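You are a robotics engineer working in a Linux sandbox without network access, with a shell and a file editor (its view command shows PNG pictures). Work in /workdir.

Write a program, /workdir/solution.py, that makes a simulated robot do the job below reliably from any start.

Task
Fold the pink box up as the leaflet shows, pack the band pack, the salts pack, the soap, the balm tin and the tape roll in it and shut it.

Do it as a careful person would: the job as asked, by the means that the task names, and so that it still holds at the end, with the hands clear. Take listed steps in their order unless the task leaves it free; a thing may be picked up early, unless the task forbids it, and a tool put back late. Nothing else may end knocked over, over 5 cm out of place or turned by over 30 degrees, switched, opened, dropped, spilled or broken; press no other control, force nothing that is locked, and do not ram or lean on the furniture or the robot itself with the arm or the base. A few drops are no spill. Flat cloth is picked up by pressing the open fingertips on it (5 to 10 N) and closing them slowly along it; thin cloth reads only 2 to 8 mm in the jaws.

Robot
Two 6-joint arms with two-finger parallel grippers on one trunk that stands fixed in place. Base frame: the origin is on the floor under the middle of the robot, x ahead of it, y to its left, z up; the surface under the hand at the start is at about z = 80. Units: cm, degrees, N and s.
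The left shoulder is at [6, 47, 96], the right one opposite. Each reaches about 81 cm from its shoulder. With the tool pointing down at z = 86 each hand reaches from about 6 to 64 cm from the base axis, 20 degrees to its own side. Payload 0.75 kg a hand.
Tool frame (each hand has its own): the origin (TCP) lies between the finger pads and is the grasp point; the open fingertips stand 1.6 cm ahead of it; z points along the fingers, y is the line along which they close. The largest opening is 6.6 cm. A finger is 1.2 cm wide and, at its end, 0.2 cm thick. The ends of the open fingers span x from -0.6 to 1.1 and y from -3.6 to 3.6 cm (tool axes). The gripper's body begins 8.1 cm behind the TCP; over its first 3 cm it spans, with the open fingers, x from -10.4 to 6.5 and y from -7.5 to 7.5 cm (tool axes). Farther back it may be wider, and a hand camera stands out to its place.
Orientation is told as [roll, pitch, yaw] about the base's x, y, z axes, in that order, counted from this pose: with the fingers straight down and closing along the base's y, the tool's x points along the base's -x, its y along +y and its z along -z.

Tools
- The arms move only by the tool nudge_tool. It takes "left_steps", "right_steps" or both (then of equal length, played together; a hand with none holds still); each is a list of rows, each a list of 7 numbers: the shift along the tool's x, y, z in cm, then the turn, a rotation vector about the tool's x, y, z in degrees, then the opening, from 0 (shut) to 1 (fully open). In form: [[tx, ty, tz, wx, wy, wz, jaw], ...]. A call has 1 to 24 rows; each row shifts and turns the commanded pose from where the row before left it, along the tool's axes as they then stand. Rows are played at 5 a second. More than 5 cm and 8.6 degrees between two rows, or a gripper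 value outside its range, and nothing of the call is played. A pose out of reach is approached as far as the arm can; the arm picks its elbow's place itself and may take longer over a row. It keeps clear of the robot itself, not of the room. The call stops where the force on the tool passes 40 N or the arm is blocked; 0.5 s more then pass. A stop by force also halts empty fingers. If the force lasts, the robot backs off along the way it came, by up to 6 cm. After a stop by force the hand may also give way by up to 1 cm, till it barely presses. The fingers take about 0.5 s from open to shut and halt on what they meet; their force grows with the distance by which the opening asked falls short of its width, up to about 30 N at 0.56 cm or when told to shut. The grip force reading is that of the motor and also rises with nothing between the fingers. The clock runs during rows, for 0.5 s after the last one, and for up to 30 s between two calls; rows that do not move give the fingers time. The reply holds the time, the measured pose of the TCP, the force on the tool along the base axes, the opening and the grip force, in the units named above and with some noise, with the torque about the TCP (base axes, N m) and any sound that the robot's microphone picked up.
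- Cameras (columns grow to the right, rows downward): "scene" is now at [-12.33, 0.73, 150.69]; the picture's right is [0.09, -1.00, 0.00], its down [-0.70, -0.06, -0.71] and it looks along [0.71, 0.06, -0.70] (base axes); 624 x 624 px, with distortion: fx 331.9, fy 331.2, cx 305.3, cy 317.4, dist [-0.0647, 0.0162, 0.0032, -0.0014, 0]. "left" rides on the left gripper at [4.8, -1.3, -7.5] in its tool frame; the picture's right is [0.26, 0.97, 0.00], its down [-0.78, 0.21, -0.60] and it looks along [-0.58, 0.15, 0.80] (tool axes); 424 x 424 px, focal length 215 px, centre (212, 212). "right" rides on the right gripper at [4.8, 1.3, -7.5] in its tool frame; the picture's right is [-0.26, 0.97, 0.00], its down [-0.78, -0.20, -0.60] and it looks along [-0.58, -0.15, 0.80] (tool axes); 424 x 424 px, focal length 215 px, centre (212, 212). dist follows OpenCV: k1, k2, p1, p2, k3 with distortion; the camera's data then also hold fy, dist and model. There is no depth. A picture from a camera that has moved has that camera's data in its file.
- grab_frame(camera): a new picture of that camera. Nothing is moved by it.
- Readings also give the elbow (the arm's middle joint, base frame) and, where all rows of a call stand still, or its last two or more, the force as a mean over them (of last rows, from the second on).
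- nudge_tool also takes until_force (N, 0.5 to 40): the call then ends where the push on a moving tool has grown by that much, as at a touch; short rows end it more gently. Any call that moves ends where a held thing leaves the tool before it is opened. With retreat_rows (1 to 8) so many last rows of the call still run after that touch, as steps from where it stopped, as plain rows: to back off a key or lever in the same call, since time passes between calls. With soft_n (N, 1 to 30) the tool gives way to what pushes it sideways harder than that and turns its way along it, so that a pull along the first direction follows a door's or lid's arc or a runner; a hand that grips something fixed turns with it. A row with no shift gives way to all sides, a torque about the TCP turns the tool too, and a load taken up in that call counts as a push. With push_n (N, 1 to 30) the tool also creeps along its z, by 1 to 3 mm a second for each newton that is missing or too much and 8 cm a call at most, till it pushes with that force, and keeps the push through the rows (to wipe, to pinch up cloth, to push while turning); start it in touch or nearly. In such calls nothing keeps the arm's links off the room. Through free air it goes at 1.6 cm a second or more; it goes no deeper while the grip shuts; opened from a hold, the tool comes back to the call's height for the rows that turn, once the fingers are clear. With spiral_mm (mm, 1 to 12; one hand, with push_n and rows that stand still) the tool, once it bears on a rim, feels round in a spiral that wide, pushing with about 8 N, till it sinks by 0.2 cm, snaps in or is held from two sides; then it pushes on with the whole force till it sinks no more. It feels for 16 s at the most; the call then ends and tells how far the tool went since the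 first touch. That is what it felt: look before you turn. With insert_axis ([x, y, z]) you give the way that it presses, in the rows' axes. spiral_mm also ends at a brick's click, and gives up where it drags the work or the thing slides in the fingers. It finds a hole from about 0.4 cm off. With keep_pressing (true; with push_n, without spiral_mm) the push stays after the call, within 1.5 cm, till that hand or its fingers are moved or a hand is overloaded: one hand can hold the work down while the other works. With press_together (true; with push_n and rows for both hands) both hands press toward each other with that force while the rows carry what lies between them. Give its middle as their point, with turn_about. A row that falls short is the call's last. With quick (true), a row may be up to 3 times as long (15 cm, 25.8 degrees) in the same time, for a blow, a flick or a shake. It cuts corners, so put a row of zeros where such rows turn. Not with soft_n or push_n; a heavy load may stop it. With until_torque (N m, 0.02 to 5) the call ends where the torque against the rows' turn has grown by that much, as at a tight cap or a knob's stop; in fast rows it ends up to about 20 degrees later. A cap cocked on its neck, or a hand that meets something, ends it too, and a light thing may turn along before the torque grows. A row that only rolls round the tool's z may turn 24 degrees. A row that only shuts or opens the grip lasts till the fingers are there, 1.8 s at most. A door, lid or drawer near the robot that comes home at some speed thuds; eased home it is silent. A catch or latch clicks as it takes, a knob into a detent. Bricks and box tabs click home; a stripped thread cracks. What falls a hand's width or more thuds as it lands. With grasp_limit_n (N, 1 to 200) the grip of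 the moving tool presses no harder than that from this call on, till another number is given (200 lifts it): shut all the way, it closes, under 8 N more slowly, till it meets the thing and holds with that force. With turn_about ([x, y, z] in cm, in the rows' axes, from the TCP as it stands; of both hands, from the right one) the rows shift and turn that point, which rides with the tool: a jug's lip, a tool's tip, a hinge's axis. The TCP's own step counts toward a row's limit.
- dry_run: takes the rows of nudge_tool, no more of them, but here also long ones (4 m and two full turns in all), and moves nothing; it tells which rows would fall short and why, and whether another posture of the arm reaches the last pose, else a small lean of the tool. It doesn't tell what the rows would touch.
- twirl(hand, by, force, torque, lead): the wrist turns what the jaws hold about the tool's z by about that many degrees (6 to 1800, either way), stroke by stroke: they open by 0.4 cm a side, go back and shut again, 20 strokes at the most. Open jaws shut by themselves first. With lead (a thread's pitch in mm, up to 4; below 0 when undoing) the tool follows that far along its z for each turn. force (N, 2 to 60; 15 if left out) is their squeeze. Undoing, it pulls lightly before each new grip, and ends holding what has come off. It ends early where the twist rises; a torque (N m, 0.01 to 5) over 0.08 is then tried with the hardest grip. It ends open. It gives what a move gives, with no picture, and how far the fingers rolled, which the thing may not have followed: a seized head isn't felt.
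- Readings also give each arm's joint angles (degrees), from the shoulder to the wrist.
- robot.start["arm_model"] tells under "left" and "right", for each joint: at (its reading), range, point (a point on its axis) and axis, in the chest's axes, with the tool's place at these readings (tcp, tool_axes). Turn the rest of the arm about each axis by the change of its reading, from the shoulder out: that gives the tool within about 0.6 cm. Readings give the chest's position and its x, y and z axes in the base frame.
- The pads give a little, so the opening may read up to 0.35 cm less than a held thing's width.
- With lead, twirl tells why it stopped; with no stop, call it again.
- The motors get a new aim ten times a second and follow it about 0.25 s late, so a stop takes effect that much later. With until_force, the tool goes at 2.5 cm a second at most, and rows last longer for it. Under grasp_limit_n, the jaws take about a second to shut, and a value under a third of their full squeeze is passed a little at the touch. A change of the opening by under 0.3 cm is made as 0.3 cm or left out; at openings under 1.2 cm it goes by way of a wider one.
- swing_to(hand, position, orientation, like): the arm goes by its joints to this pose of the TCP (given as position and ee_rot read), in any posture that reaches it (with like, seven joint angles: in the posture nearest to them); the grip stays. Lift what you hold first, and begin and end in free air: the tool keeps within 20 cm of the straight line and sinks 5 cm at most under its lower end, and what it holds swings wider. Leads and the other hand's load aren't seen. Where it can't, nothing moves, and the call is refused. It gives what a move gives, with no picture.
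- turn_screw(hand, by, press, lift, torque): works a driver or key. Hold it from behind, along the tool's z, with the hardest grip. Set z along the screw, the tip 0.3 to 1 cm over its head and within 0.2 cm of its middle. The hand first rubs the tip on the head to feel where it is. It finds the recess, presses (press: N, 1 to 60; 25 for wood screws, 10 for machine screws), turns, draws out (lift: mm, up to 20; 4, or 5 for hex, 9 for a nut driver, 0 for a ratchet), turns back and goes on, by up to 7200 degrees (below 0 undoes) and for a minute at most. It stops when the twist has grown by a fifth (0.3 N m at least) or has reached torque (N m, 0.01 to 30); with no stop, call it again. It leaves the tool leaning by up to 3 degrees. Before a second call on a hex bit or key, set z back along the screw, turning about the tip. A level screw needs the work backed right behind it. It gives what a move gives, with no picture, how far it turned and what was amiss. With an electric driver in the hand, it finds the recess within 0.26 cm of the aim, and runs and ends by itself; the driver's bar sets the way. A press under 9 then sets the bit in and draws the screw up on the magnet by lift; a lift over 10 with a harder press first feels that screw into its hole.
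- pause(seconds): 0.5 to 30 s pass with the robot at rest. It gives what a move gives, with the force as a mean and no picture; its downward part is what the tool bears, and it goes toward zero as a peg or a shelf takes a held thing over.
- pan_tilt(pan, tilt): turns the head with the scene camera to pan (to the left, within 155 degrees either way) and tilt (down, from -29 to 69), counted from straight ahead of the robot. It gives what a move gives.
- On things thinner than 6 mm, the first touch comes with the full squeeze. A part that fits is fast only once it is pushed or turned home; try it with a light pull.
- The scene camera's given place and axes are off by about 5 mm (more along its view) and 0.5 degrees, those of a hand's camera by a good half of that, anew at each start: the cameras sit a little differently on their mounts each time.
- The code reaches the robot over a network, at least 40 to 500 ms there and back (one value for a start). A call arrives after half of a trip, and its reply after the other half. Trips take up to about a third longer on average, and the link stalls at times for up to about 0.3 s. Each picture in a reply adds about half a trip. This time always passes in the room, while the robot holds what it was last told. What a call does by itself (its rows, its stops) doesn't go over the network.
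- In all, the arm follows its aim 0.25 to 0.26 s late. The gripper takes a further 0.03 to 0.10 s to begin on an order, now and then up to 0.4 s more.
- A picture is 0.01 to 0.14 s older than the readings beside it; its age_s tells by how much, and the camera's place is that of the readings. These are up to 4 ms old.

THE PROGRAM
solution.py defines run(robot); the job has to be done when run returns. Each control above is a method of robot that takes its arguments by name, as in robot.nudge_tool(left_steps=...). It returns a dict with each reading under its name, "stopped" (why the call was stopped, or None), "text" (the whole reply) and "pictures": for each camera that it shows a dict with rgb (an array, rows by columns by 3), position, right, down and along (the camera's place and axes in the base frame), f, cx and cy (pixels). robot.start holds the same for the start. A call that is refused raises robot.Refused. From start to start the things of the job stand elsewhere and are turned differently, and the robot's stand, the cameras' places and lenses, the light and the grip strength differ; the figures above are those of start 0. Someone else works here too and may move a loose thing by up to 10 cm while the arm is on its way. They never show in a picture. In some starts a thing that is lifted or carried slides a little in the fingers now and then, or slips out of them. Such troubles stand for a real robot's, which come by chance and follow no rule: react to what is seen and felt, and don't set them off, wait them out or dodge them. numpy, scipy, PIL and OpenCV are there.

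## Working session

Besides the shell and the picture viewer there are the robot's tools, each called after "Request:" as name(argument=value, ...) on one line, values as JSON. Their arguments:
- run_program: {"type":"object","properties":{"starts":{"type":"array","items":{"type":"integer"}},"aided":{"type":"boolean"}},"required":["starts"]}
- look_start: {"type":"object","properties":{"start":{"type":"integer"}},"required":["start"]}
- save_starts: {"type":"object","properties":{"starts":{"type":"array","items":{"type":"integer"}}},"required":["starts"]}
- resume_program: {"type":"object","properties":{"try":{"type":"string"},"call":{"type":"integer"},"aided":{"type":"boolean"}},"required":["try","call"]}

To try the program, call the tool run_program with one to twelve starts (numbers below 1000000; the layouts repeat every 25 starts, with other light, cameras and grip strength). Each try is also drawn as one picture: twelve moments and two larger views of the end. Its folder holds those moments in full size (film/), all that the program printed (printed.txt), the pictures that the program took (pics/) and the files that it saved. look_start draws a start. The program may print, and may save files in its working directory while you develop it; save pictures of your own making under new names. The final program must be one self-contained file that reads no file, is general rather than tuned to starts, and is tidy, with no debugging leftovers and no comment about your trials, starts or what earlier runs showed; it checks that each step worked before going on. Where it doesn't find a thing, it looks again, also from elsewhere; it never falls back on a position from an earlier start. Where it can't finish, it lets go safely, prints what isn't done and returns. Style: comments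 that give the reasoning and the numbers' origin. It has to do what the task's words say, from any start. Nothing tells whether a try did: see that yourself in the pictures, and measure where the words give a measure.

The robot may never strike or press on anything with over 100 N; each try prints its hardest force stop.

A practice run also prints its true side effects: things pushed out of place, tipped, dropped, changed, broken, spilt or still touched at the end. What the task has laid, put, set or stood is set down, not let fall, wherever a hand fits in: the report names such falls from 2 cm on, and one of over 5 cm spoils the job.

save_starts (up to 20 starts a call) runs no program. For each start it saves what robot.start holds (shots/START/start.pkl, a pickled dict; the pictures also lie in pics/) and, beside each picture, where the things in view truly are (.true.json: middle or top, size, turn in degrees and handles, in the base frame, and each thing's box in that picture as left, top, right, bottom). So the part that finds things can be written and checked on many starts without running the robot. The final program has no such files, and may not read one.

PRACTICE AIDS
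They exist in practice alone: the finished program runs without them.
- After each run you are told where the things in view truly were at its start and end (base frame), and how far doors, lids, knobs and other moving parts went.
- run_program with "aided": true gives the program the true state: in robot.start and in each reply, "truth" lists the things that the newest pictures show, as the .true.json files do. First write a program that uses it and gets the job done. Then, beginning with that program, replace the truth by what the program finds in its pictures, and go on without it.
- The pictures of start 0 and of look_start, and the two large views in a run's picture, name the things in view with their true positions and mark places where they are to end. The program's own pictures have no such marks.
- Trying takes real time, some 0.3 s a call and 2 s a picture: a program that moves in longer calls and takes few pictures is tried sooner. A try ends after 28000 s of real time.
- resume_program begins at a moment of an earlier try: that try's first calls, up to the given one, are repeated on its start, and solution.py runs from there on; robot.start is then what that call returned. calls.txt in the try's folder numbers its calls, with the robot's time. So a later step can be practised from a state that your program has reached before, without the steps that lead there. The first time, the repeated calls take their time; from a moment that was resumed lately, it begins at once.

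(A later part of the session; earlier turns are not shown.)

```bash
cd /workdir && cat sec.sh seq.py; sh sec.sh 082_start111 front 26; echo ------; sh sec.sh 082_start102 front 30
```

```text
# sec.sh run_start fromlabel nlines
sed -n "/saved $2 /,\$p" /workdir/runs/$1/printed.txt | grep -v '^ *$' | sed -E 's/ +/ /g; s/\| ERR/E/; s/stopped in //; s/the force on the tool passed its limit at//; s/\(the readings.*//; s/; the commanded.*//; s/ (top|inner)=(-?[0-9]|8[3-9]|9[0-6])\b//g' | cut -c1-150 | sed -n "2,$3p"
import sys,re,glob
for d in sorted(glob.glob('/workdir/runs/%s_*'%sys.argv[1])):
    out=[]; last=None
    for l in open(d+'/printed.txt'):
        m=re.match(r'(look|BADLOOK) (\d+) .*\) ([^|]*)',l)
        if m and m.group(1)!='look': out.append('BAD@'+m.group(2))
        if m and m.group(3).strip():
            kv=re.findall(r'([a-z +-]+)=(-?\d+)',m.group(3)); k=kv[0][0].strip().replace('front ear','fE').replace('back ear','bE')
            out.append((('|'+k+':') if k!=last else '')+kv[0][1]); last=k
        m=re.search(r'STOP (\d+).*at (\d+) N',l)
        if m: out.append('STOP%s@%s'%(m.group(2),m.group(1)))
        if re.match('Trying|FAILED|DONE|.*Error|snap',l): out.append('<'+l.strip()[:150]+'>')
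        if 'packed ' in l and 'saved' not in l: out.append(l.split()[1][0])
    print(d[-12:],' '.join(out)); print()
look 354 l s174/190 h88/99 box [38.5 23.8] -1.6 ([-0. -0.5]) side-=83 E frontE+=-9
look 362 l s202/206 h83/102 box [39.5 21.9] -0.2 ([-0.2 -0.5]) side-=91 E frontE-=-7 frontE+=-8
look 365 l s226/242 h97/117 box [39.6 21.9] -0.1 ([-0.1 -0.5]) front=39 side+=90 side-=90 E frontE-=-7
 sync r
look 375 r s205/217 h88/102 box [40. 22.1] 0.8 ([ 0.3 -0.3]) E frontE-=-7
look 379 r s212/222 h25/29 box [39.6 21.9] -0.1 ([-0.1 -0.5]) E frontE-=-7
 wall up 75 err [ 0.3 -0.5 -0.9] w3.7/3.7 gf 1.5 F [ -4 -10 3] [39.7, 22.4] frontE-=88 front=74 frontE+=88 side+=88
 wall up 75 err [ 0.2 -0.5 -0.9] w3.7/3.7 gf 1.6 F [ -8 -17 3] [39.7, 22.4] frontE-=88 front=74 side+=87
 wall up 75 err [ 0.3 -0.4 -0.9] w3.7/3.7 gf 0.9 F [ -8 -17 1] [39.7, 22.4] frontE-=88 front=75 side+=87
Trying to roll the front wall over: the front wall would not come up.
look 400 l s219/235 h90/111 box [39.5 22.2] -0.6 ([-0.1 -0.5]) front=42 side+=88 side-=89 E 
look 408 r s200/210 h25/32 box [39.5 22.2] -0.7 ([-0.1 -0.5]) E 
 wall up 75 err [ 0.3 -0.4 -0.8] w3.7/3.7 gf 1.1 F [ -7 -18 2] [39.7, 22.7] frontE-=88 front=75 side+=85
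 wall up 75 err [ 0.3 -0.4 -1. ] w3.7/3.7 gf 1.6 F [ -8 -19 2] [39.7, 22.7] frontE-=88 front=76 side+=85
 wall up 75 err [ 0.3 -0.4 -0.9] w3.7/3.7 gf 1.4 F [ -8 -19 3] [39.7, 22.7] frontE-=88 front=76 side+=85
Trying to roll the front wall over: the front wall would not come up.
look 428 l s224/236 h106/120 box [39.7 21.7] -0.3 ([-0. -0.5]) front=42 side+=87 side-=87 E 
look 435 r s200/215 h23/28 box [39.6 21.7] -0.5 ([-0.1 -0.5]) E 
 wall up 75 err [ 0.3 -0.4 -0.9] w3.7/3.7 gf 1.2 F [ -8 -18 3] [39.7, 22.2] frontE-=88 front=74 side+=84
 wall up 72 err [ 0.2 -0.4 -1. ] w3.7/3.7 gf 0.8 F [ -8 -18 3] [39.7, 22.2] frontE-=87 front=73 side+=84
 wall up 75 err [ 0.3 -0.3 -0.9] w3.7/3.7 gf 1.2 F [ -7 -19 3] [39.7, 22.2] frontE-=89 side-=85 front=76 side+=84
Trying to roll the front wall over: the front wall would not come up.
look 456 l s231/240 h106/118 box [39.7 21.3] -0.3 ([-0.1 -0.5]) front=40 side+=85 side-=84 E 
look 462 r s209/220 h18/31 box [39.7 21.3] -0.5 ([-0.1 -0.5]) E 
 wall up 78 err [ 0.2 -0.3 -0.9] w3.8/3.7 gf 1.7 F [ -8 -18 3] [39.8, 21.8] frontE-=92 front=76
------
look 349 l s164/190 h64/88 box [39.3 29.7] 1.5 ([ 0.1 -0.3]) side-=84 E frontE+=-11
look 356 l s187/203 h52/85 box [39.8 22.4] 0.8 ([ 0.2 -0.5]) side-=86 E frontE-=-7 frontE+=-11
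look 359 l s218/234 h87/103 box [39.7 22.4] 0.5 ([ 0.1 -0.5]) front=48 side+=91 side-=89 E frontE-=-7
 sync r
look 367 r s178/195 h86/105 box [39.7 22.4] 0.6 ([ 0.1 -0.5]) E frontE-=-7
look 370 r s185/205 h48/66 box [39.6 22.4] 0.2 ([ 0. -0.5]) E frontE-=-7
 wall up 84 err [ 0.3 -0.3 -0.7] w3.7/3.7 gf 0.9 F [ -8 -18 2] [39.6, 22.8] frontE-=89 top=82 front=86
 half over err [ 0.1 -0.2 0.3] w2.5/2.8 gf 22.9 F [ -2 -12 17] [39.6, 22.9] frontE-=90 front=85 inner=16
 straddled err [-0. -0.2 0.1] w5.2/5.1 gf 0.6 F [0 1 7] [39.7, 23.0] frontE-=89 front=86 inner=13
 STOP 384 row 10 (right hand): the held thing left the tool
 240 err [-0.1 0. 0.1] w4.5/4.0 gf 19.1 F [ 6 -5 17] [39.6, 22.3] frontE-=90 front=90 inner=44
 squeezed 14 err [0.3 0.1 0.2] w4.2/2.0 gf 30.0 F [-8 7 4] [39.8, 21.5] inner=53 front=90 frontE-=90
 squeezed 14 err [0.3 0.1 0.2] w4.1/2.0 gf 29.2 F [-8 6 4] [39.8, 21.5] inner=54 front=89 frontE-=90
 squeezed 14 err [0.2 0.1 0.3] w4.1/2.0 gf 28.8 F [-7 6 5] [39.8, 21.5] inner=55 front=89 frontE-=90
 squeezed 14 err [0.2 0. 0.2] w4.1/2.0 gf 28.5 F [-6 6 5] [39.8, 21.6] inner=57 front=88 frontE-=90
 squeezed 22 err [0.6 0.3 1.7] w4.0/2.6 gf 31.4 F [ 6 -1 12] [40.0, 21.3] side+=88 frontE-=95 inner=72 front=91 top=69 back=6
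 squeezed 22 err [0.6 0.3 1.7] w4.0/2.6 gf 31.8 F [ 6 -1 12] [40.0, 21.3] side+=88 frontE-=95 inner=73 front=91 top=69 back=6
 squeezed 22 err [0.6 0.3 1.7] w4.0/2.6 gf 31.6 F [ 5 -1 10] [40.0, 21.3] side+=88 frontE-=95 inner=73 front=91 top=69 back=6
 squeezed 22 err [0.6 0.3 1.7] w4.0/2.6 gf 31.6 F [ 6 -2 10] [40.0, 21.3] side+=88 frontE-=95 inner=73 front=91 top=69 back=6
 squeezed -10 err [ 0.1 -0.5 0.3] w2.9/0.9 gf 31.9 F [-10 8 4] [39.5, 21.8] side+=88 inner=106 front=88 top=45 frontE-=90
 squeezed -10 err [ 0.1 -0.5 0.3] w2.8/0.9 gf 32.0 F [-12 7 4] [39.5, 21.8] inner=106 front=88 top=45 frontE-=90
 squeezed -10 err [ 0.1 -0.4 0.3] w2.8/0.9 gf 31.5 F [-10 8 4] [39.5, 21.8] inner=106 front=87 top=45 frontE-=89
 squeezed -10 err [ 0.1 -0.4 0.3] w2.8/0.9 gf 31.6 F [-10 7 5] [39.5, 21.8] inner=106 front=87 top=44 frontE-=89
 upright err [ 0.1 -0. -0. ] w2.8/1.0 gf 30.3 F [ 12 -10 -4] [39.6, 22.1] inner=107 front=87 top=44 frontE-=89
 sync r
Trying to roll the front wall over: the front wall has sprung back.
 sync l
look 424 l s201/233 h85/102 box [39.6 21.4] 0.6 ([ 0. -0.4]) front=55 side+=91 side-=89 E frontE-=-8 inner=-45 top=25
look 432 r s184/204 h62/87 box [39.6 21.4] 0.2 ([ 0. -0.4]) E frontE-=-8 top=25 inner=-46
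```

```bash
cd /workdir && for s in 114 115 116 117 120 122 104 105 118; do echo "--- $s"; sh sec.sh 082_start$s front 40 | sed -n '/ r s/,/upright/p' | awk '/upright/{print; exit} {print}' | grep -v sync | awk '!(/squeezed/ && seen[$1$2]++)' | cut -c1-135; done
```

```text
--- 114
look 349 r s216/238 h87/101 box [39.6 22.5] 1.0 ([ 0.5 -0.2]) E frontE+=-9
look 353 r s228/246 h32/44 box [39.4 22.4] 0.4 ([ 0.3 -0.2]) E frontE+=-9
 wall up 78 err [ 0.5 -0.6 -0.5] w3.8/3.7 gf 1.0 F [ -9 -20 3] [39.1, 22.6] frontE-=90 side-=86 top=81 front=81 frontE+=89
 wall up 78 err [ 0.2 -0.5 -0.6] w3.8/3.7 gf 1.1 F [-11 -20 3] [39.1, 22.6] frontE-=92 side-=86 front=83
 wall up 78 err [ 0.3 -0.5 -0.7] w3.8/3.7 gf 0.9 F [ -9 -20 2] [39.1, 22.6] frontE-=92 side-=86 front=83
 half over err [ 0.2 -0.4 0.5] w2.9/2.8 gf 1.0 F [-2 -8 14] [39.1, 22.6] frontE-=89 top=97 front=81
 straddled err [-0.2 0.1 0.3] w5.1/5.1 gf 1.0 F [ 4 -1 11] [39.1, 22.7] frontE-=89 front=82 inner=15
 240 err [-0.1 -0.3 0.2] w3.9/4.0 gf 2.0 F [ 5 -5 14] [39.2, 22.1] frontE-=90 front=89 top=98 inner=53
 squeezed 14 err [ 0.1 -0.1 0.3] w1.8/2.0 gf 14.7 F [-8 4 5] [39.3, 22.1] inner=106 front=90 top=69 frontE-=91
 upright err [ 0. -0.1 -0.1] w0.8/1.0 gf 26.4 F [-13 10 0] [39.3, 22.6] front=90 inner=104 top=76 frontE-=90
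--- 115
look 367 r s174/189 h86/97 box [39.8 28. ] -0.0 ([0.1 0.1]) E frontE-=-10
look 370 r s177/199 h27/41 box [39.8 27.9] -0.1 ([0.1 0. ]) E frontE-=-9
 wall up 90 err [ 0.4 -0.4 -0.9] w3.8/3.7 gf 1.0 F [-10 -25 2] [39.7, 27.9] frontE-=92 front=89
 half over err [ 0.4 -0.2 0.2] w2.9/2.8 gf 3.0 F [ 0 -5 12] [39.7, 27.9] frontE-=90 top=98 front=90 inner=14
 straddled err [ 0.1 0.1 -0.1] w5.1/5.1 gf 0.1 F [ 2 -1 3] [39.7, 27.9] frontE-=90 top=98 front=90 inner=14
 STOP 386 row 10 (right hand): the held thing left the tool
 240 err [-0. -0.1 -0. ] w4.0/4.0 gf 4.2 F [ 3 -2 10] [39.8, 27.8] frontE-=90 top=98 front=90 inner=48
 squeezed 14 err [-0.1 -0.2 0.2] w2.0/2.0 gf 16.9 F [-3 2 4] [39.7, 27.4] inner=103 front=91 top=70 frontE-=91
 SOUND 392 heard: click, click
 upright err [-0.1 -0.1 -0.1] w0.8/1.0 gf 33.7 F [-10 6 1] [39.5, 27.8] front=90 inner=101 frontE-=90
--- 116
look 371 r s176/187 h84/96 box [39.4 22.3] 0.7 ([0.3 0.1]) E
look 374 r s192/204 h32/51 box [39.4 22.3] 0.7 ([0.3 0.1]) E
 wall up 93 err [ 0.3 -0.3 -0.4] w3.7/3.7 gf 0.8 F [ -7 -18 3] [39.1, 22.2] frontE-=93 front=90 backE+=72
 half over err [ 0.2 -0.2 0.2] w2.5/2.8 gf 20.7 F [ -5 -18 14] [39.1, 22.2] frontE-=90 side-=90 top=99 front=90 inner=16 backE+=72
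 straddled err [-0.3 0.1 -0.2] w5.1/5.1 gf 0.1 F [0 0 3] [39.1, 22.4] frontE-=90 top=99 front=90 inner=15 side-=90 backE+=72
 STOP 390 row 4 (right hand): the held thing left the tool
 240 err [-0.1 0.2 0.2] w3.9/4.0 gf 2.8 F [ 1 -2 9] [39.1, 22.1] frontE-=90 top=99 front=90 inner=50 side-=91 backE+=72
 squeezed 14 err [0.2 0.2 0.3] w3.0/2.0 gf 23.9 F [-7 6 6] [39.4, 21.4] inner=68 front=90 frontE-=90 backE+=72 side-=91
 SOUND 397 heard: click, click
 upright err [-0. 0. 0.1] w0.8/1.0 gf 27.2 F [-10 10 0] [39.1, 22.2] front=90 inner=100 frontE-=90 side-=90 backE+=72
--- 117
look 355 r s197/210 h83/102 box [39.5 22. ] 0.4 ([0.2 0.6]) E 
look 358 r s204/218 h42/72 box [39.5 22. ] 0.2 ([0.2 0.7]) E 
 STOP 364 row 8 (right hand):  40 N 
 wall up 90 err [0. 0. 0.] w3.7/3.7 gf 0.1 F [4 7 6] [39.5, 21.7] frontE-=95 front=91
snap ([39.5, 21.7, 80.1], 0.0, 0) frontE-=92 backE-=74 side-=91 front=91 backE+=74 side+=90
snap ([39.5, 21.7, 80.1], 0.0, 0) backE-=74 side-=91 front=91 backE+=74 side+=90
snap ([39.5, 21.7, 80.1], 0.0, 0) backE-=74 side-=91 front=91 backE+=74 side+=90
Trying to roll the front wall over: the front wall would not come up.
look 386 l s216/236 h86/108 box [39.7 22.3] 0.5 ([0.3 0.6]) front=53 side+=91 side-=89 E
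look 392 r s185/210 h65/83 box [39.7 22.2] 0.4 ([0.2 0.6]) E 
 wall up 90 err [0.2 0.3 1.2] w3.6/3.7 gf 0.0 F [ -7 -14 8] [39.5, 21.7] frontE-=90 top=98 front=90
 half over err [0.3 0.7 2.9] w2.9/2.8 gf 0.0 F [-1 -4 23] [39.5, 21.7] frontE-=90 top=98 inner=12 front=91
 straddled err [ 0.1 0.1 -0.1] w5.1/5.1 gf 0.1 F [ 3 -2 4] [39.5, 21.7] frontE-=90 top=98 inner=12 front=91
 240 err [0.3 0.2 0.1] w3.9/4.0 gf 28.9 F [ 4 -4 9] [39.9, 21.5] frontE-=90 inner=48 front=90 top=98
 SOUND 410 heard: click, click
 squeezed 14 err [ 0. -0.1 0.2] w1.4/2.0 gf 8.0 F [-6 4 5] [40.1, 21.1] inner=99 front=90 top=81 frontE-=90
 upright err [-0. -0.2 0. ] w0.8/1.0 gf 31.2 F [-14 10 2] [40.1, 21.5] front=90 inner=99 top=81 frontE-=90
--- 120
look 356 r s175/183 h80/99 box [39.7 26.7] 1.6 ([0.3 0.4]) E frontE-=-15 top=10
look 359 r s187/200 h17/32 box [39.6 26.7] 1.5 ([0.2 0.4]) E frontE-=-15
 wall up 87 err [ 0.1 -0.8 -1.3] w3.8/3.7 gf 3.7 F [-14 -31 5] [39.4, 26.4] frontE-=90 front=86
snap ([39.4, 26.4, 80.1], 2.0, 0) frontE-=90 backE-=75 side-=92 front=86 backE+=72 side+=92
snap ([39.4, 26.4, 80.1], 2.0, 0) backE-=75 side-=92 front=86 backE+=72 side+=92
snap ([39.4, 26.4, 80.1], 2.0, 0) backE-=75 side-=92 front=86 backE+=72 side+=92
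 half over err [ 0.3 -0.4 0.7] w3.1/2.8 gf 15.2 F [-12 -33 18] [39.6, 26.8] front=86
 straddled err [-0. -0.1 0.5] w5.0/5.1 gf 0.1 F [ 2 -2 3] [39.6, 27.4] front=86
 STOP 377 row 1 (right hand): the held thing left the tool
 240 err [ 0.1 -0.1 0. ] w4.1/4.0 gf 3.2 F [ 4 -2 13] [40.1, 26.7] inner=53 front=89 top=98
 squeezed 14 err [ 0.2 -0.1 0.4] w1.9/2.0 gf 17.4 F [-6 3 7] [40.0, 26.3] inner=104 front=91 top=69
 upright err [ 0. -0.2 0.1] w0.8/1.0 gf 33.1 F [-10 6 3] [39.6, 26.5] front=90 inner=106 top=75
--- 122
look 374 r s176/191 h92/110 box [39.6 23.3] 0.6 ([0.3 0.7]) E frontE-=-12
look 377 r s190/208 h32/59 box [39.6 23.2] 0.5 ([0.3 0.6]) E frontE-=-12
 wall up 93 err [ 0.3 -0.7 -1.1] w3.8/3.7 gf 1.6 F [ -9 -22 3] [39.3, 22.6] frontE-=90 front=90
snap ([39.3, 22.6, 80.1], 1.0, 0) frontE-=90 backE-=74 side-=90 front=90 backE+=72 side+=89
snap ([39.3, 22.6, 80.1], 1.0, 0) backE-=74 side-=90 front=90 backE+=72 side+=89
snap ([39.3, 22.6, 80.1], 1.0, 0) backE-=74 side-=90 front=90 backE+=72 side+=89
 STOP 390 row 3 (right hand): the held thing left the tool
 STOP 391 row 1 (right hand): the held thing left the tool
 half over err [ 0.6 -0.4 0.6] w2.9/2.8 gf 2.7 F [ -2 -15 15] [39.5, 22.9] top=98 front=90 side+=90
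 straddled err [-0.1 -0.2 0. ] w5.1/5.1 gf 0.0 F [ 3 -2 8] [39.4, 23.2] top=99 front=90 inner=12 side+=90
 STOP 401 row 8 (right hand): the held thing left the tool
 240 err [0.2 0.1 0.1] w4.0/4.0 gf 0.1 F [ 0 -1 5] [39.7, 22.7] side+=90 front=90 top=98 inner=50
 squeezed 14 err [ 0.1 -0.1 0.4] w2.0/2.0 gf 16.6 F [-5 2 5] [39.4, 22.0] side+=90 inner=102 front=90 top=70
 SOUND 407 heard: click, click
 upright err [-0. 0.1 -0. ] w0.8/1.0 gf 29.3 F [-12 10 2] [39.2, 22.6] side+=90 front=90 inner=100
--- 104
look 356 r s168/183 h84/93 box [39.5 22.1] 0.2 ([-0. 0.1]) E frontE-=-7
look 359 r s184/204 h41/53 box [39.4 22. ] -0.1 ([-0.1 -0. ]) E frontE-=-8
 wall up 90 err [ 0.3 -0.4 -1. ] w3.8/3.7 gf 1.9 F [ -8 -19 4] [39.5, 22.0] frontE-=94 front=91 backE+=73 side+=88
 half over err [ 0.3 -0.3 0.3] w2.9/2.8 gf 5.2 F [ -4 -14 14] [39.5, 22.1] frontE-=91 top=98 front=91 backE+=73 side+=90
 straddled err [-0.1 0.1 -0.2] w5.1/5.1 gf 0.0 F [2 0 4] [39.5, 22.2] frontE-=90 side+=91 top=99 front=90 backE+=73
 STOP 376 row 7 (right hand): the held thing left the tool
 240 err [ 0. -0.1 0.2] w3.9/4.0 gf 7.1 F [ 0 -1 10] [39.5, 21.9] frontE-=90 side+=90 inner=50 top=99 front=90 backE+=73
 squeezed 14 err [ 0.1 -0.1 0.3] w1.9/2.0 gf 17.6 F [-8 5 4] [39.5, 21.6] side+=89 inner=104 front=91 top=70 frontE-=91 backE+=73
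 upright err [ 0. -0. -0.2] w0.8/1.0 gf 32.0 F [-10 9 1] [39.4, 22.0] side+=89 front=90 inner=106 top=74 frontE-=90 backE+=73
--- 105
look 373 r s192/205 h85/104 box [40.1 22.7] 1.2 ([0.4 0.1]) E frontE-=-18
look 376 r s207/222 h30/40 box [39.9 22.6] 0.8 ([0.2 0. ]) E frontE-=-18
 wall up 90 err [ 0.2 -0.5 -0.5] w3.8/3.7 gf 3.0 F [-12 -25 6] [39.8, 22.6] frontE-=93 top=77 front=91 side+=89
 half over err [ 0.5 -0.3 0.7] w2.9/2.8 gf 3.0 F [ 0 -11 16] [39.9, 22.8] frontE-=93 front=91 side+=89
 straddled err [-0.3 -0.2 -0.1] w5.1/5.1 gf 0.1 F [ 3 -3 5] [39.8, 23.1] frontE-=90 top=98 front=90
 STOP 394 row 4 (right hand): the held thing left the tool
 240 err [-0.2 0. -0. ] w4.1/4.0 gf 5.9 F [ 1 -1 7] [40.1, 22.8] frontE-=90 side-=90 inner=47 front=90 top=98
 squeezed 14 err [-0.1 -0.1 0.3] w1.8/2.0 gf 14.6 F [-11 6 4] [40.0, 22.3] inner=107 front=90 top=68 frontE-=91 side-=90
 upright err [-0.1 -0. -0.2] w0.8/1.0 gf 29.6 F [-12 10 1] [39.9, 22.8] front=90 inner=107 frontE-=90 side-=90 backE+=73
--- 118
look 371 r s180/192 h83/92 box [39.8 22.6] 0.6 ([-0.2 -0.2]) E frontE-=-9
look 374 r s192/204 h31/39 box [39.7 22.6] 0.4 ([-0.3 -0.2]) E frontE-=-9
 wall up 90 err [ 0. -0.4 -0.7] w3.8/3.7 gf 2.1 F [-10 -23 4] [40.0, 22.8] frontE-=90 front=90
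 half over err [ 0.1 -0.3 0.2] w2.9/2.8 gf 3.7 F [ -3 -10 12] [40.1, 22.8] frontE-=90 top=98 front=89 inner=15
 straddled err [-0.1 -0.3 -0.1] w5.2/5.1 gf 0.1 F [ 2 -1 5] [40.1, 22.8] frontE-=90 top=98 front=90 inner=16
 STOP 389 row 8 (right hand): the held thing left the tool
 240 err [0. 0.1 0. ] w4.1/4.0 gf 2.7 F [ 3 -3 6] [40.4, 22.9] frontE-=90 inner=47 front=90 top=99
 squeezed 14 err [0.1 0.4 0.3] w2.9/2.0 gf 23.4 F [-9 7 6] [40.3, 22.3] inner=69 front=90 frontE-=90
 upright err [-0.1 0.2 -0.1] w0.8/1.0 gf 28.4 F [-8 6 2] [40.0, 23.0] front=90 inner=109 top=72 frontE-=90
```

```bash
cd /workdir && cat src/40_moves.py src/45_look.py src/dev_job.py src/x20.py; ls runs/082_start102 runs/082_start102/film; ls runs/082_start102/pics | tail -30
```

```text
# ---------------------------------------------------------------- ways to fold a crease

LID_GRASP = -3.0     # both hands work the lid at this x, which the right one can still reach


def sin(degrees):
    return math.sin(math.radians(degrees))


def cos(degrees):
    return math.cos(math.radians(degrees))


def heading(degrees):
    return vec(cos(degrees), sin(degrees))


def bearing(v):
    return math.degrees(math.atan2(v[1], v[0]))


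def ramp(a, b, rows):
    """From one pose to another in so many rows."""
    return [a.toward(b, (i + 1) / rows) for i in range(rows)]


class Section:
    """Hand poses in an upright plane: u runs from the origin along out, v up from the bench.

    The fingers close in that plane. side (+1 or -1) says on which side of it the hand's
    camera is, and lean tips the hand out of it, about the line between the fingertips.
    """

    def __init__(self, origin, out, side=1, lean=0.0):
        self.origin, self.out = vec(*origin[:2], TABLE), unit(out * vec(1, 1, 0))
        self.axis = np.cross(self.out, Z)
        x = side * self.axis
        self.R = turn(self.out, lean) @ np.array([x, np.cross(-Z, x), -Z]).T

    def pose(self, u, v, tilt, gap, press=0.0, squeeze=0.0):
        """The inner fingertip is at (u, v); a positive tilt lifts the outer one."""
        T = turn(self.axis, tilt)
        tip = self.origin + u * self.out + v * Z + gap / 2 * (T @ self.out)
        return Pose(tip, T @ self.R, gap, press, squeeze)

    def pinning(self, inset, tilt, gap, press, squeeze=0.0):
        """The inner fingertip bears on the card at inset from the crease."""
        return self.pose(-inset, tip_height(tilt), tilt, gap, press, squeeze)


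def tip_height(tilt):
    """Of a fingertip's inner corner on the card: tips are 0.2 cm thick, and touch 0.1 cm early."""
    return CARD + 0.1 + 0.2 * sin(max(tilt, 0))


def stroke_path(length, inset, start, end, tilt, steepest, sliding=False):
    """Fold angle, tilt and opening of the hand, step by step, from start to end.

    The inner fingertip holds the card down and the outer finger has the panel's edge.
    While the panel is within 45 degrees of the closing line, the pad's friction (about
    0.85) locks the edge on the finger, and only tilting the hand carries it up. After
    that the edge slides, and closing the jaws does the rest. Past the steepest tilt
    the gripper's body would near the bench, so a flat panel takes several strokes.
    """
    def edge(angle):
        return vec(inset, CARD / 2 - tip_height(tilt)) + length * heading(angle)

    depth = edge(start) @ heading(tilt + 90)        # of the edge, up the finger
    steps = []
    for angle in np.append(np.arange(start, end - 3, 7.0), end):
        e = edge(angle)
        if not sliding:
            tilt = bearing(e) - math.degrees(math.asin(depth / np.linalg.norm(e)))
            sliding = angle - tilt > 45
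            if tilt > steepest:
                break
        if sliding:
            # The edge stays a centimetre up the finger: a push low on the panel would shove the box.
            tilt = max(tilt, min(bearing(e) - 14, angle - 46, 45.0))
        if angle - tilt <= 90:
            gap = e @ heading(tilt) + CARD / 2 * sin(angle - tilt)
        elif e @ heading(tilt) > 0.1:
            # The fingertip has taken over from the finger's face and pushes on the panel.
            gap = (e @ heading(angle - 90) + CARD / 2) / sin(angle - tilt)
        else:
            break                                   # the edge has met the inner finger
        steps.append((angle, tilt, gap, sliding))
    return steps


def spring_back(angle):
    """Where a crease comes to rest after being bent so far; it keeps more if held."""
    return max(0.0, 0.55 * (angle - 13))


def front_profile(wall, inner, reach):
    """Points of the front wall's outer face in its section: (u, v) of the wall's top, of
    the inner wall's top, and of the inner wall at reach from its top.

    wall and inner are the directions of the two walls; the strip between them halves the turn.
    """
    top = vec(0, CARD / 2) + WALL * heading(wall)
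    strip = (wall + inner) / 2
    knee = top + (TOP_Y - INNER_Y) * heading(strip)
    return [point + CARD / 2 * heading(normal - 90) for point, normal in (
        (top, wall), (knee, strip), (knee + reach * heading(inner), inner))]


class LidPoses:
    """Hand poses at the lid, given the angles of the back wall, the lid and the tuck flap."""

    def __init__(self, box):
        self.section = Section(box.at(LID_GRASP, BACK_Y), box.R @ Y, -1)

    @staticmethod
    def corner(back, lid):
        """The crease between the lid and its flap."""
        return vec(0, CARD / 2) + WALL * heading(back) + (FLAP_Y - LID_Y) * heading(back + lid)

    def holding(self, back, lid, flap, gap=0.0, up=2.0):
        """The jaws have the flap by its faces, with their tips so far from its crease."""
        tilt = back + lid + flap - 90
        inner = self.corner(back, lid) + up * heading(tilt + 90) - gap / 2 * heading(tilt)
        return self.section.pose(*inner, tilt, gap)

    def pushing(self, back, lid, tilt, gap=OPEN, inset=3.35, off=0.0, press=0.0):
        """The outer fingertip is on the lid's outer face, at inset from the flap's crease."""
        outer = (self.corner(back, lid) - inset * heading(back + lid)
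                 + (CARD / 2 + off) * heading(back + lid - 90))
        return self.section.pose(*(outer - gap * heading(tilt)), tilt, gap, press)

    def tucking(self, lid, flap, on_lid, on_flap):
        """The fingertips pinch the lid and the flap, each so far from the crease between them."""
        chord = (-on_lid * heading(90 + lid) + CARD / 2 * heading(lid)
                 - on_flap * heading(90 + lid + flap) - CARD / 2 * heading(lid + flap))
        return self.pushing(90, lid, bearing(chord), np.linalg.norm(chord), on_lid)


def survey(scene, close, box, hinges):
    """Bring the model up to date from a scene picture and a hand's.

    hinges gives the creases that may have gone far, each with its least and greatest angle.
    """
    def scan_all(views, step):
        for i, (hinge, (low, high)) in enumerate(hinges.items()):
            angles = [np.clip(new.angle[hinge], low, high), *np.arange(low, high + 1, step)]
            if hinge == "back" and "lid" in hinges:
                # Little shows of the back wall: it is told by where it brings the lid.
                pairs = [new.copy(back=b, lid=l) for b in angles[::2] for l in np.arange(*hinges["lid"], 3.0)]
                only = moved_by(["back"]) & ~moved_by(["flap"])
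                new.angle = max(pairs, key=lambda pair: likeness(views, pair, only)).angle
                continue
            new.angle[hinge] = scan(views, new, hinge, angles, list(hinges)[i + 1:])

    still = ~moved_by(hinges)
    spread, scene.spread = scene.spread, scene.spread / 100
    new = fit([scene], box, slide=2, spin=4, reach=(10, 6, 3, 2, 2), only=still)
    if new.quality < 0.7:
        other = fit([scene], find_blank(scene, box, box.yaw + np.arange(-45, 46, 3)), slide=2, spin=4,
                    reach=(5, 3, 2, 2), only=still)
        new = max(new, other, key=lambda b: b.quality)
    scene.spread, views = spread, [scene, close]
    new = fit(views, new, reach=(20, 12, 7, 4), only=still)
    for _ in range(2):
        scan_all(views, 2.5)
        loose = {h: 5.0 if h in hinges else 1.5 for h in HINGES if h in hinges or abs(new.angle[h]) > 5}
        new = fit(views, new, loose, reach=(9, 5, 3, 2.5))
    return new


class Counted:
    def __init__(s, robot, n=0): s._r = robot; s.n = n; s.start = robot.start; s.Refused = robot.Refused; s.last = robot.start
    def __getattr__(s, k):
        f = getattr(s._r, k)
        def g(**kw):
            r = f(**kw); s.n += 1; s.last = r
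            if r.get('stopped'): print('   STOP', s.n, r['stopped'][:110])
            for l in r['text'].split('\n'):
                if re.search('click|thud|sound|heard|crack|microphone', l) and not l.startswith('truth'): print('   SOUND', s.n, l[:150])
            if 'out of reach' in r['text']: print('   REACH', s.n)
            return r
        return g
def packpic(p): return dict(p, rgb=cv2.imencode('.png', p['rgb'])[1])
import sys
KEEP = ('adrift', 'sights', 'stand', 'clicks', 'command', 'q_command', 'learnt', 'twist', 'offset', 'mount', 'q')
class Dev(Job):
    def __init__(s, robot):
        super().__init__(Counted(robot)); s.ims = []; s.log = []; s.moves = []; s.verbose = False
        for a in (s.left, s.right):
            def mv(*p, _a=a, _m=a.move, **k):
                q0, was = _a.q, _a.adrift
                r = _m(*p, **k)
                s.moves.append(dict(arm=_a.name, n=s.robot.n, by=sys._getframe(1).f_code.co_name, qc=_a.q_command, q=_a.q, q0=q0, want=_a.solve(_a.goal, _a.q)[0], learnt=_a.learnt.copy(), band=_a.band(_a.q), press=_a.goal.press, k=k, ok=r, adrift=was or _a.adrift, err=_a.pose().tip - _a.goal.tip, F=_a.reply[_a.name + '_force']))
                if s.verbose: s.trace('mv%d P%.0f lead%s' % (s.robot.n, _a.goal.press, np.degrees(_a.q_command - _a.q).round(1)), _a)
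                return r
            a.move = mv
            def fc(_a=a, _f=a.find_command):
                _f(); print('   sync', _a.name[0])
            a.find_command = fc
    def save(s, label):
        st = dict(n=s.robot.n, extra={k: getattr(s, k) for k in ('home', 'head', 'locked', 'handover') if hasattr(s, k)}, goods=[(g.p, g.yaw) for g in getattr(s, 'goods', [])], box=(s.box.p, s.box.R, s.box.angle), arms=[(dict({k: getattr(a, k) for k in KEEP}, body_at=a.body.at), vars(a.goal), a.reply['text'] and {k: v for k, v in a.reply.items() if k != 'pictures'}) for a in (s.left, s.right)])
        pickle.dump(st, open('state_%s.pkl' % label, 'wb')); print('== saved', label, 'call', s.robot.n, 't', s.left.reply['time_s'])
    def load(s):
        import glob
        def far(f):
            try:
                r = max((a[2] for a in pickle.load(open(f, 'rb'))['arms']), key=lambda r: r['time_s'])
                return abs(r['time_s'] - s.robot.start['time_s']) / 20 + sum(np.abs(np.subtract(r[k], s.robot.start[k])).sum() for k in ('left_position', 'right_position'))
            except Exception: return 1e9
        f = min(glob.glob('/workdir/runs/*/state_*.pkl'), key=far); st = pickle.load(open(f, 'rb')); print('loaded', f, far(f))
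        vars(s).update(st.get('extra', {})); s.robot.n = st['n']; s.box = Box(0, 0, 0); s.box.p, s.box.R, s.box.angle = st['box']
        for a, (d, g, reply) in zip((s.left, s.right), st['arms']):
            a.take(reply); vars(a).update(d); a.goal = Pose(**g); a.body.at = d.get('body_at', a.body.at)
        label = f.split('state_')[1][:-4]
        if label == 'packed':
            s.goods = make_goods()
            for g in s.goods: g.p = s.box.at(*g.slot, CARD)
        return label
    def view(s, arm=None):
        v = super().view(arm); r = s.robot.last
        v.raw = r['pictures'][arm.name if arm else 'scene']; v.tr = true_angles(r); v.tb = true_box(r)
        v.cal = (arm.pose().R @ arm.read_R.T, v.pivot - arm.read_p, arm.mount) if arm else s.head
        if arm and s.handover is not None: s.ims.append(draw(v, None, 1.0, str(s.robot.n)))
        return v
    def looked(s, arm, scene, close, box, hinges, good):
        tr, tb = dict(scene.tr, **close.tr), scene.tb or close.tb
        s.log.append(dict(n=s.robot.n, pic=packpic(close.raw), scene=packpic(scene.raw), known=tr, reply={k: x for k, x in arm.reply.items() if k != 'pictures'}, arm=arm.name, cal=close.cal, head=scene.cal, spreads=(scene.spread, close.spread), p=s.box.p, R=s.box.R, before=dict(s.box.angle), tb=tb, hinges=hinges))
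        print('look' if good else 'BADLOOK', s.robot.n, arm.name[0], 's%d/%d h%d/%d' % (scene.found, scene.shown, close.found, close.shown), 'box', box.p[:2].round(1), '%.1f' % box.yaw, '(%s)' % (tb and (box.p[:2] - tb[0][:2]).round(1)),
              ' '.join('%s=%.0f' % (h, box.angle[h]) for h in list(hinges)[::-1 if len(hinges) > 1 and 'back ear' not in list(hinges)[-1] or len(hinges) == 2 else 1]), '| ERR' * bool(tr), brief({h: box.angle[h] - a for h, a in tr.items()}, 6))
        s.ims.append(draw(close, box, 1.0, str(s.robot.n)))
    def snap(s, cam='scene'):
        r = s.robot.grab_frame(camera=cam); pic = r['pictures'][cam]; im = pic['rgb'][..., ::-1].copy()
        if cam == 'scene':
            u = np.clip(View(pic).project(s.box.at(0, 4, 3)).astype(int), 106, 624 - 106)
            im = cv2.resize(im[u[1] - 106:u[1] + 106, u[0] - 106:u[0] + 106], None, fx=2, fy=2, interpolation=cv2.INTER_CUBIC)
        s.ims.append(im); print('snap', true_box(r), brief(true_angles(r)))
    def trace(s, text, arm=None):
        arm = arm or s.left; r = arm.reply; p, g = arm.pose(), arm.goal
        print('  ', text, 'err', (s.box.R.T @ (p.tip - g.tip)).round(1), 'w%.1f/%.1f' % (arm.width, g.gap), 'gf', r[arm.name + '_finger_force'], 'F', np.round(r[arm.name + '_force']).astype(int), (true_box(r) or [[0]])[0][:2], brief({k: v for k, v in true_angles(r).items() if abs(v - s.box.angle[k]) > 2}, 0))
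        if text.startswith(('over', 'tucked', 'wall up', '240')) and (r['stopped'] or np.linalg.norm(p.tip - g.tip) > 1.3): s.snap(); s.snap('left'); s.snap('right'); cv2.imwrite('jam_%d.png' % s.robot.n, np.hstack(s.ims[-3:]))
    def end(s, n=4):
        ims = s.ims[-12:]
        while len(ims) % n: ims.append(ims[0] * 0)
        if ims: cv2.imwrite('sheet.png', np.vstack([np.hstack(ims[i:i + n]) for i in range(0, len(ims), n)]))
        pickle.dump(s.log, open('log.pkl', 'wb')); pickle.dump(s.moves, open('moves.pkl', 'wb'))
        print(' ' * 2500)
def run(robot):
    J = Dev(robot)
    try: script(J)
    except Exception:
        import traceback; print(traceback.format_exc()[-900:])
    finally: J.end()
STEPS = ['side-', 'side+', 'ears+', 'ears-', 'inner', 'front', 'roll', 'be+', 'wing+', 'flap', 'be-', 'wing-', 'packed', 'shut']
def script(J):
    first = 0
    if J.robot.start['time_s'] > 1: first = STEPS.index(J.load()) + 1
    else:
        J.find_box(); J.home = J.box.p[:2].copy()
    for label, step in list(zip(STEPS, J.steps(*J.home)))[first:STEPS.index(TO) + 1]:
        if not J.persist(*step):
            print('FAILED', label); J.snap(); return
        J.save(label)
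    J.snap(); print('DONE')
runs/082_start102:
calls.txt
film
film.png
log.pkl
moves.pkl
pics
printed.txt
sheet.png
solution.py
state_ears+.pkl
state_ears-.pkl
state_front.pkl
state_inner.pkl
state_side+.pkl
state_side-.pkl

runs/082_start102/film:
00_0s.png
01_223s.png
02_511s.png
03_673s.png
04_795s.png
05_946s.png
06_1038s.png
07_1074s.png
08_1140s.png
09_1210s.png
10_1249s.png
11_1271s.png
675_scene.json
675_scene.png
677_scene.json
677_scene.png
701_scene.json
701_scene.png
708_scene.json
708_scene.png
709_left.json
709_left.png
715_scene.json
715_scene.png
716_left.json
716_left.png
718_scene.json
718_scene.png
719_left.json
719_left.png
725_scene.json
725_scene.png
726_right.json
726_right.png
730_scene.json
730_scene.png
732_scene.json
732_scene.png
734_scene.json
734_scene.png
743_scene.json
743_scene.png
```

```bash
cd /workdir && sed -n '/saved ears-/,$p' runs/082_start102/printed.txt | sed -E 's/ +/ /g' | cut -c1-170 | head -36; sed -n 378,395p runs/082_start102/calls.txt | cut -c1-150
```

```text
== saved ears- call 206 t 389.1
look 210 l s259/283 h73/85 box [43.3 24. ] 1.1 ([ 0.1 -0.5]) side-=73 | ERR 
look 217 l s230/262 h75/92 box [39.7 25.1] -0.5 ([-0.1 -0.5]) side-=88 | ERR 
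look 220 l s290/309 h99/117 box [39.8 25.1] -0.2 ([-0. -0.5]) top=-0 | ERR 
 pinch tilt -2.7 slid 0.33 spare -0.06 dz -0.05 err [-0.2 0. -0. ] w6.0/6.6 gf 10.1 F [-3 2 24] [39.8, 25.4] 
 stroke 0>49 press 23/14 err [-0.3 0.5 -0.3] w4.7/5.5 gf 0.1 F [ 0 0 10] [39.9, 25.6] top=2
look 231 l s283/309 h86/108 box [40. 25.] -0.8 ([-0. -0.5]) top=1 | ERR 
 pinch tilt -2.7 slid 0.44 spare -0.06 dz -0.11 err [-0.1 0. -0. ] w6.0/6.6 gf 10.3 F [ 2 -3 26] [40.0, 25.2] 
 stroke 0>49 press 23/14 err [-0.3 0.2 -0. ] w5.6/5.5 gf 3.5 F [ 7 -7 12] [40.0, 25.4] inner=14 top=34
look 241 l s274/301 h79/102 box [40.1 25.7] -1.4 ([-0.1 -0.5]) top=9 | ERR 
 pinch tilt -2.7 slid 0.36 spare -0.27 dz -0.11 err [-0.1 0. -0. ] w5.8/6.6 gf 9.8 F [ 3 -3 25] [40.1, 26.0] top=11
 stroke 0>49 press 23/14 err [-0.1 0.2 -0.1] w5.3/5.3 gf 4.7 F [ 3 -8 10] [40.2, 26.1] inner=13 top=45
look 252 l s279/304 h76/98 box [40.2 26.2] -2.1 ([ 0. -0.5]) top=16 | ERR 
 pinch tilt 1.0 slid 0.04 spare -0.07 dz -0.18 err [-0.2 0.4 -0. ] w6.0/6.6 gf 10.9 F [-2 2 30] [40.2, 26.7] 
 stroke 16>72 press 16/14 err [-0.2 -0.1 0. ] w5.1/5.1 gf 2.4 F [-2 -3 18] [40.2, 26.7] inner=12 top=60
look 261 l s282/314 h88/106 box [40.2 26.7] -2.0 ([ 0. -0.5]) top=25 | ERR 
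 pinch tilt 1.0 slid 0.03 spare 0.07 dz -0.13 err [ 0.1 0.6 -0. ] w6.2/6.6 gf 9.5 F [-5 4 28] [40.2, 27.2] 
 stroke 25>88 press 16/14 err [ 0. 0.2 -0.3] w4.0/4.8 gf 0.4 F [ 4 -3 15] [40.2, 27.2] inner=11 top=89
 STOP 269 stopped in row 1 (left hand): the held thing left the tool; the commanded pose is now the measured one
 sync l
look 275 l s256/277 h73/95 box [40.1 28.2] -2.2 ([ 0.1 -0.5]) top=49 | ERR 
 stroke 49>147 press 16/14 err [-0.2 -0.1 -0.1] w1.1/1.3 gf 1.1 F [ 0 -3 16] [40.0, 28.6] inner=7 top=142 frontE-=88 frontE+=88
look 285 l s262/287 h67/86 box [40.2 28.3] -2.3 ([ 0. -0.5]) top=80 | ERR 
== saved inner call 285 t 530.9
look 288 l s180/229 h74/83 box [40.2 28.3] -2.5 ([-0. -0.5]) side-=88 | ERR 
look 296 l s206/233 h64/76 box [39.8 26.8] 1.0 ([ 0. -0.6]) side-=88 | ERR 
look 299 l s288/302 h92/115 box [39.8 26.9] 1.1 ([ 0. -0.5]) front=-1 side+=74 side-=92 | ERR 
 pinch tilt -2.7 slid 0.25 spare -0.09 dz -0.04 err [-0.3 0. -0. ] w6.0/6.6 gf 9.7 F [-2 2 21] [39.8, 27.2] top=87 side-=89
 stroke 0>49 press 23/14 err [-0.4 -0.1 -0.2] w4.7/5.5 gf 4.8 F [ 2 -5 18] [39.8, 27.8] front=40 top=91 side-=84 backE+=73
look 309 l s303/314 h85/100 box [39.9 27.6] 0.8 ([ 0.1 -0.4]) front=20 side+=76 side-=86 | ERR 
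 pinch tilt 1.0 slid 0.04 spare -0.16 dz -0.21 err [-0.2 0.4 -0. ] w5.9/6.6 gf 10.1 F [-2 3 30] [39.8, 28.0] backE+=73
 stroke 20>83 press 16/14 err [-0.3 -0.3 -0.1] w4.6/4.7 gf 5.8 F [ 2 -6 19] [39.8, 28.0] front=80 top=77 frontE+=102 frontE-=93 side-=82 backE+=73
look 319 l s272/280 h42/48 box [40. 28.7] 1.1 ([ 0.1 -0.4]) front=38 side+=77 side-=82 | ERR 
 pinch tilt 1.0 slid 0.03 spare -1.15 dz -0.06 err [-0.1 0.9 -0.1] w5.0/6.6 gf 8.7 F [-1 4 32] [39.9, 29.1] front=51 backE+=72
 stroke 51>88 press 16/14 err [-0.2 0.1 -0.2] w4.6/4.8 gf 0.1 F [-1 -1 19] [39.9, 29.1] front=88 top=70 frontE-=103 side+=80 backE+=72
look 328 l s284/309 h80/103 box [40. 29.2] 1.1 ([ 0.1 -0.4]) front=33 side+=79 side-=82 | ERR top=11
378 687.7 s nudge_tool
379 689.6 s nudge_tool
380 691.0 s nudge_tool
381 692.8 s nudge_tool
382 695.5 s nudge_tool
383 696.7 s nudge_tool
384 699.7 s nudge_tool
385 700.6 s nudge_tool
386 703.1 s nudge_tool
387 704.4 s nudge_tool
388 705.8 s nudge_tool
389 707.4 s nudge_tool
390 710.5 s pause
391 713.5 s pause
392 716.6 s pause
393 719.7 s pause
394 721.4 s nudge_tool
395 724.5 s pause
```

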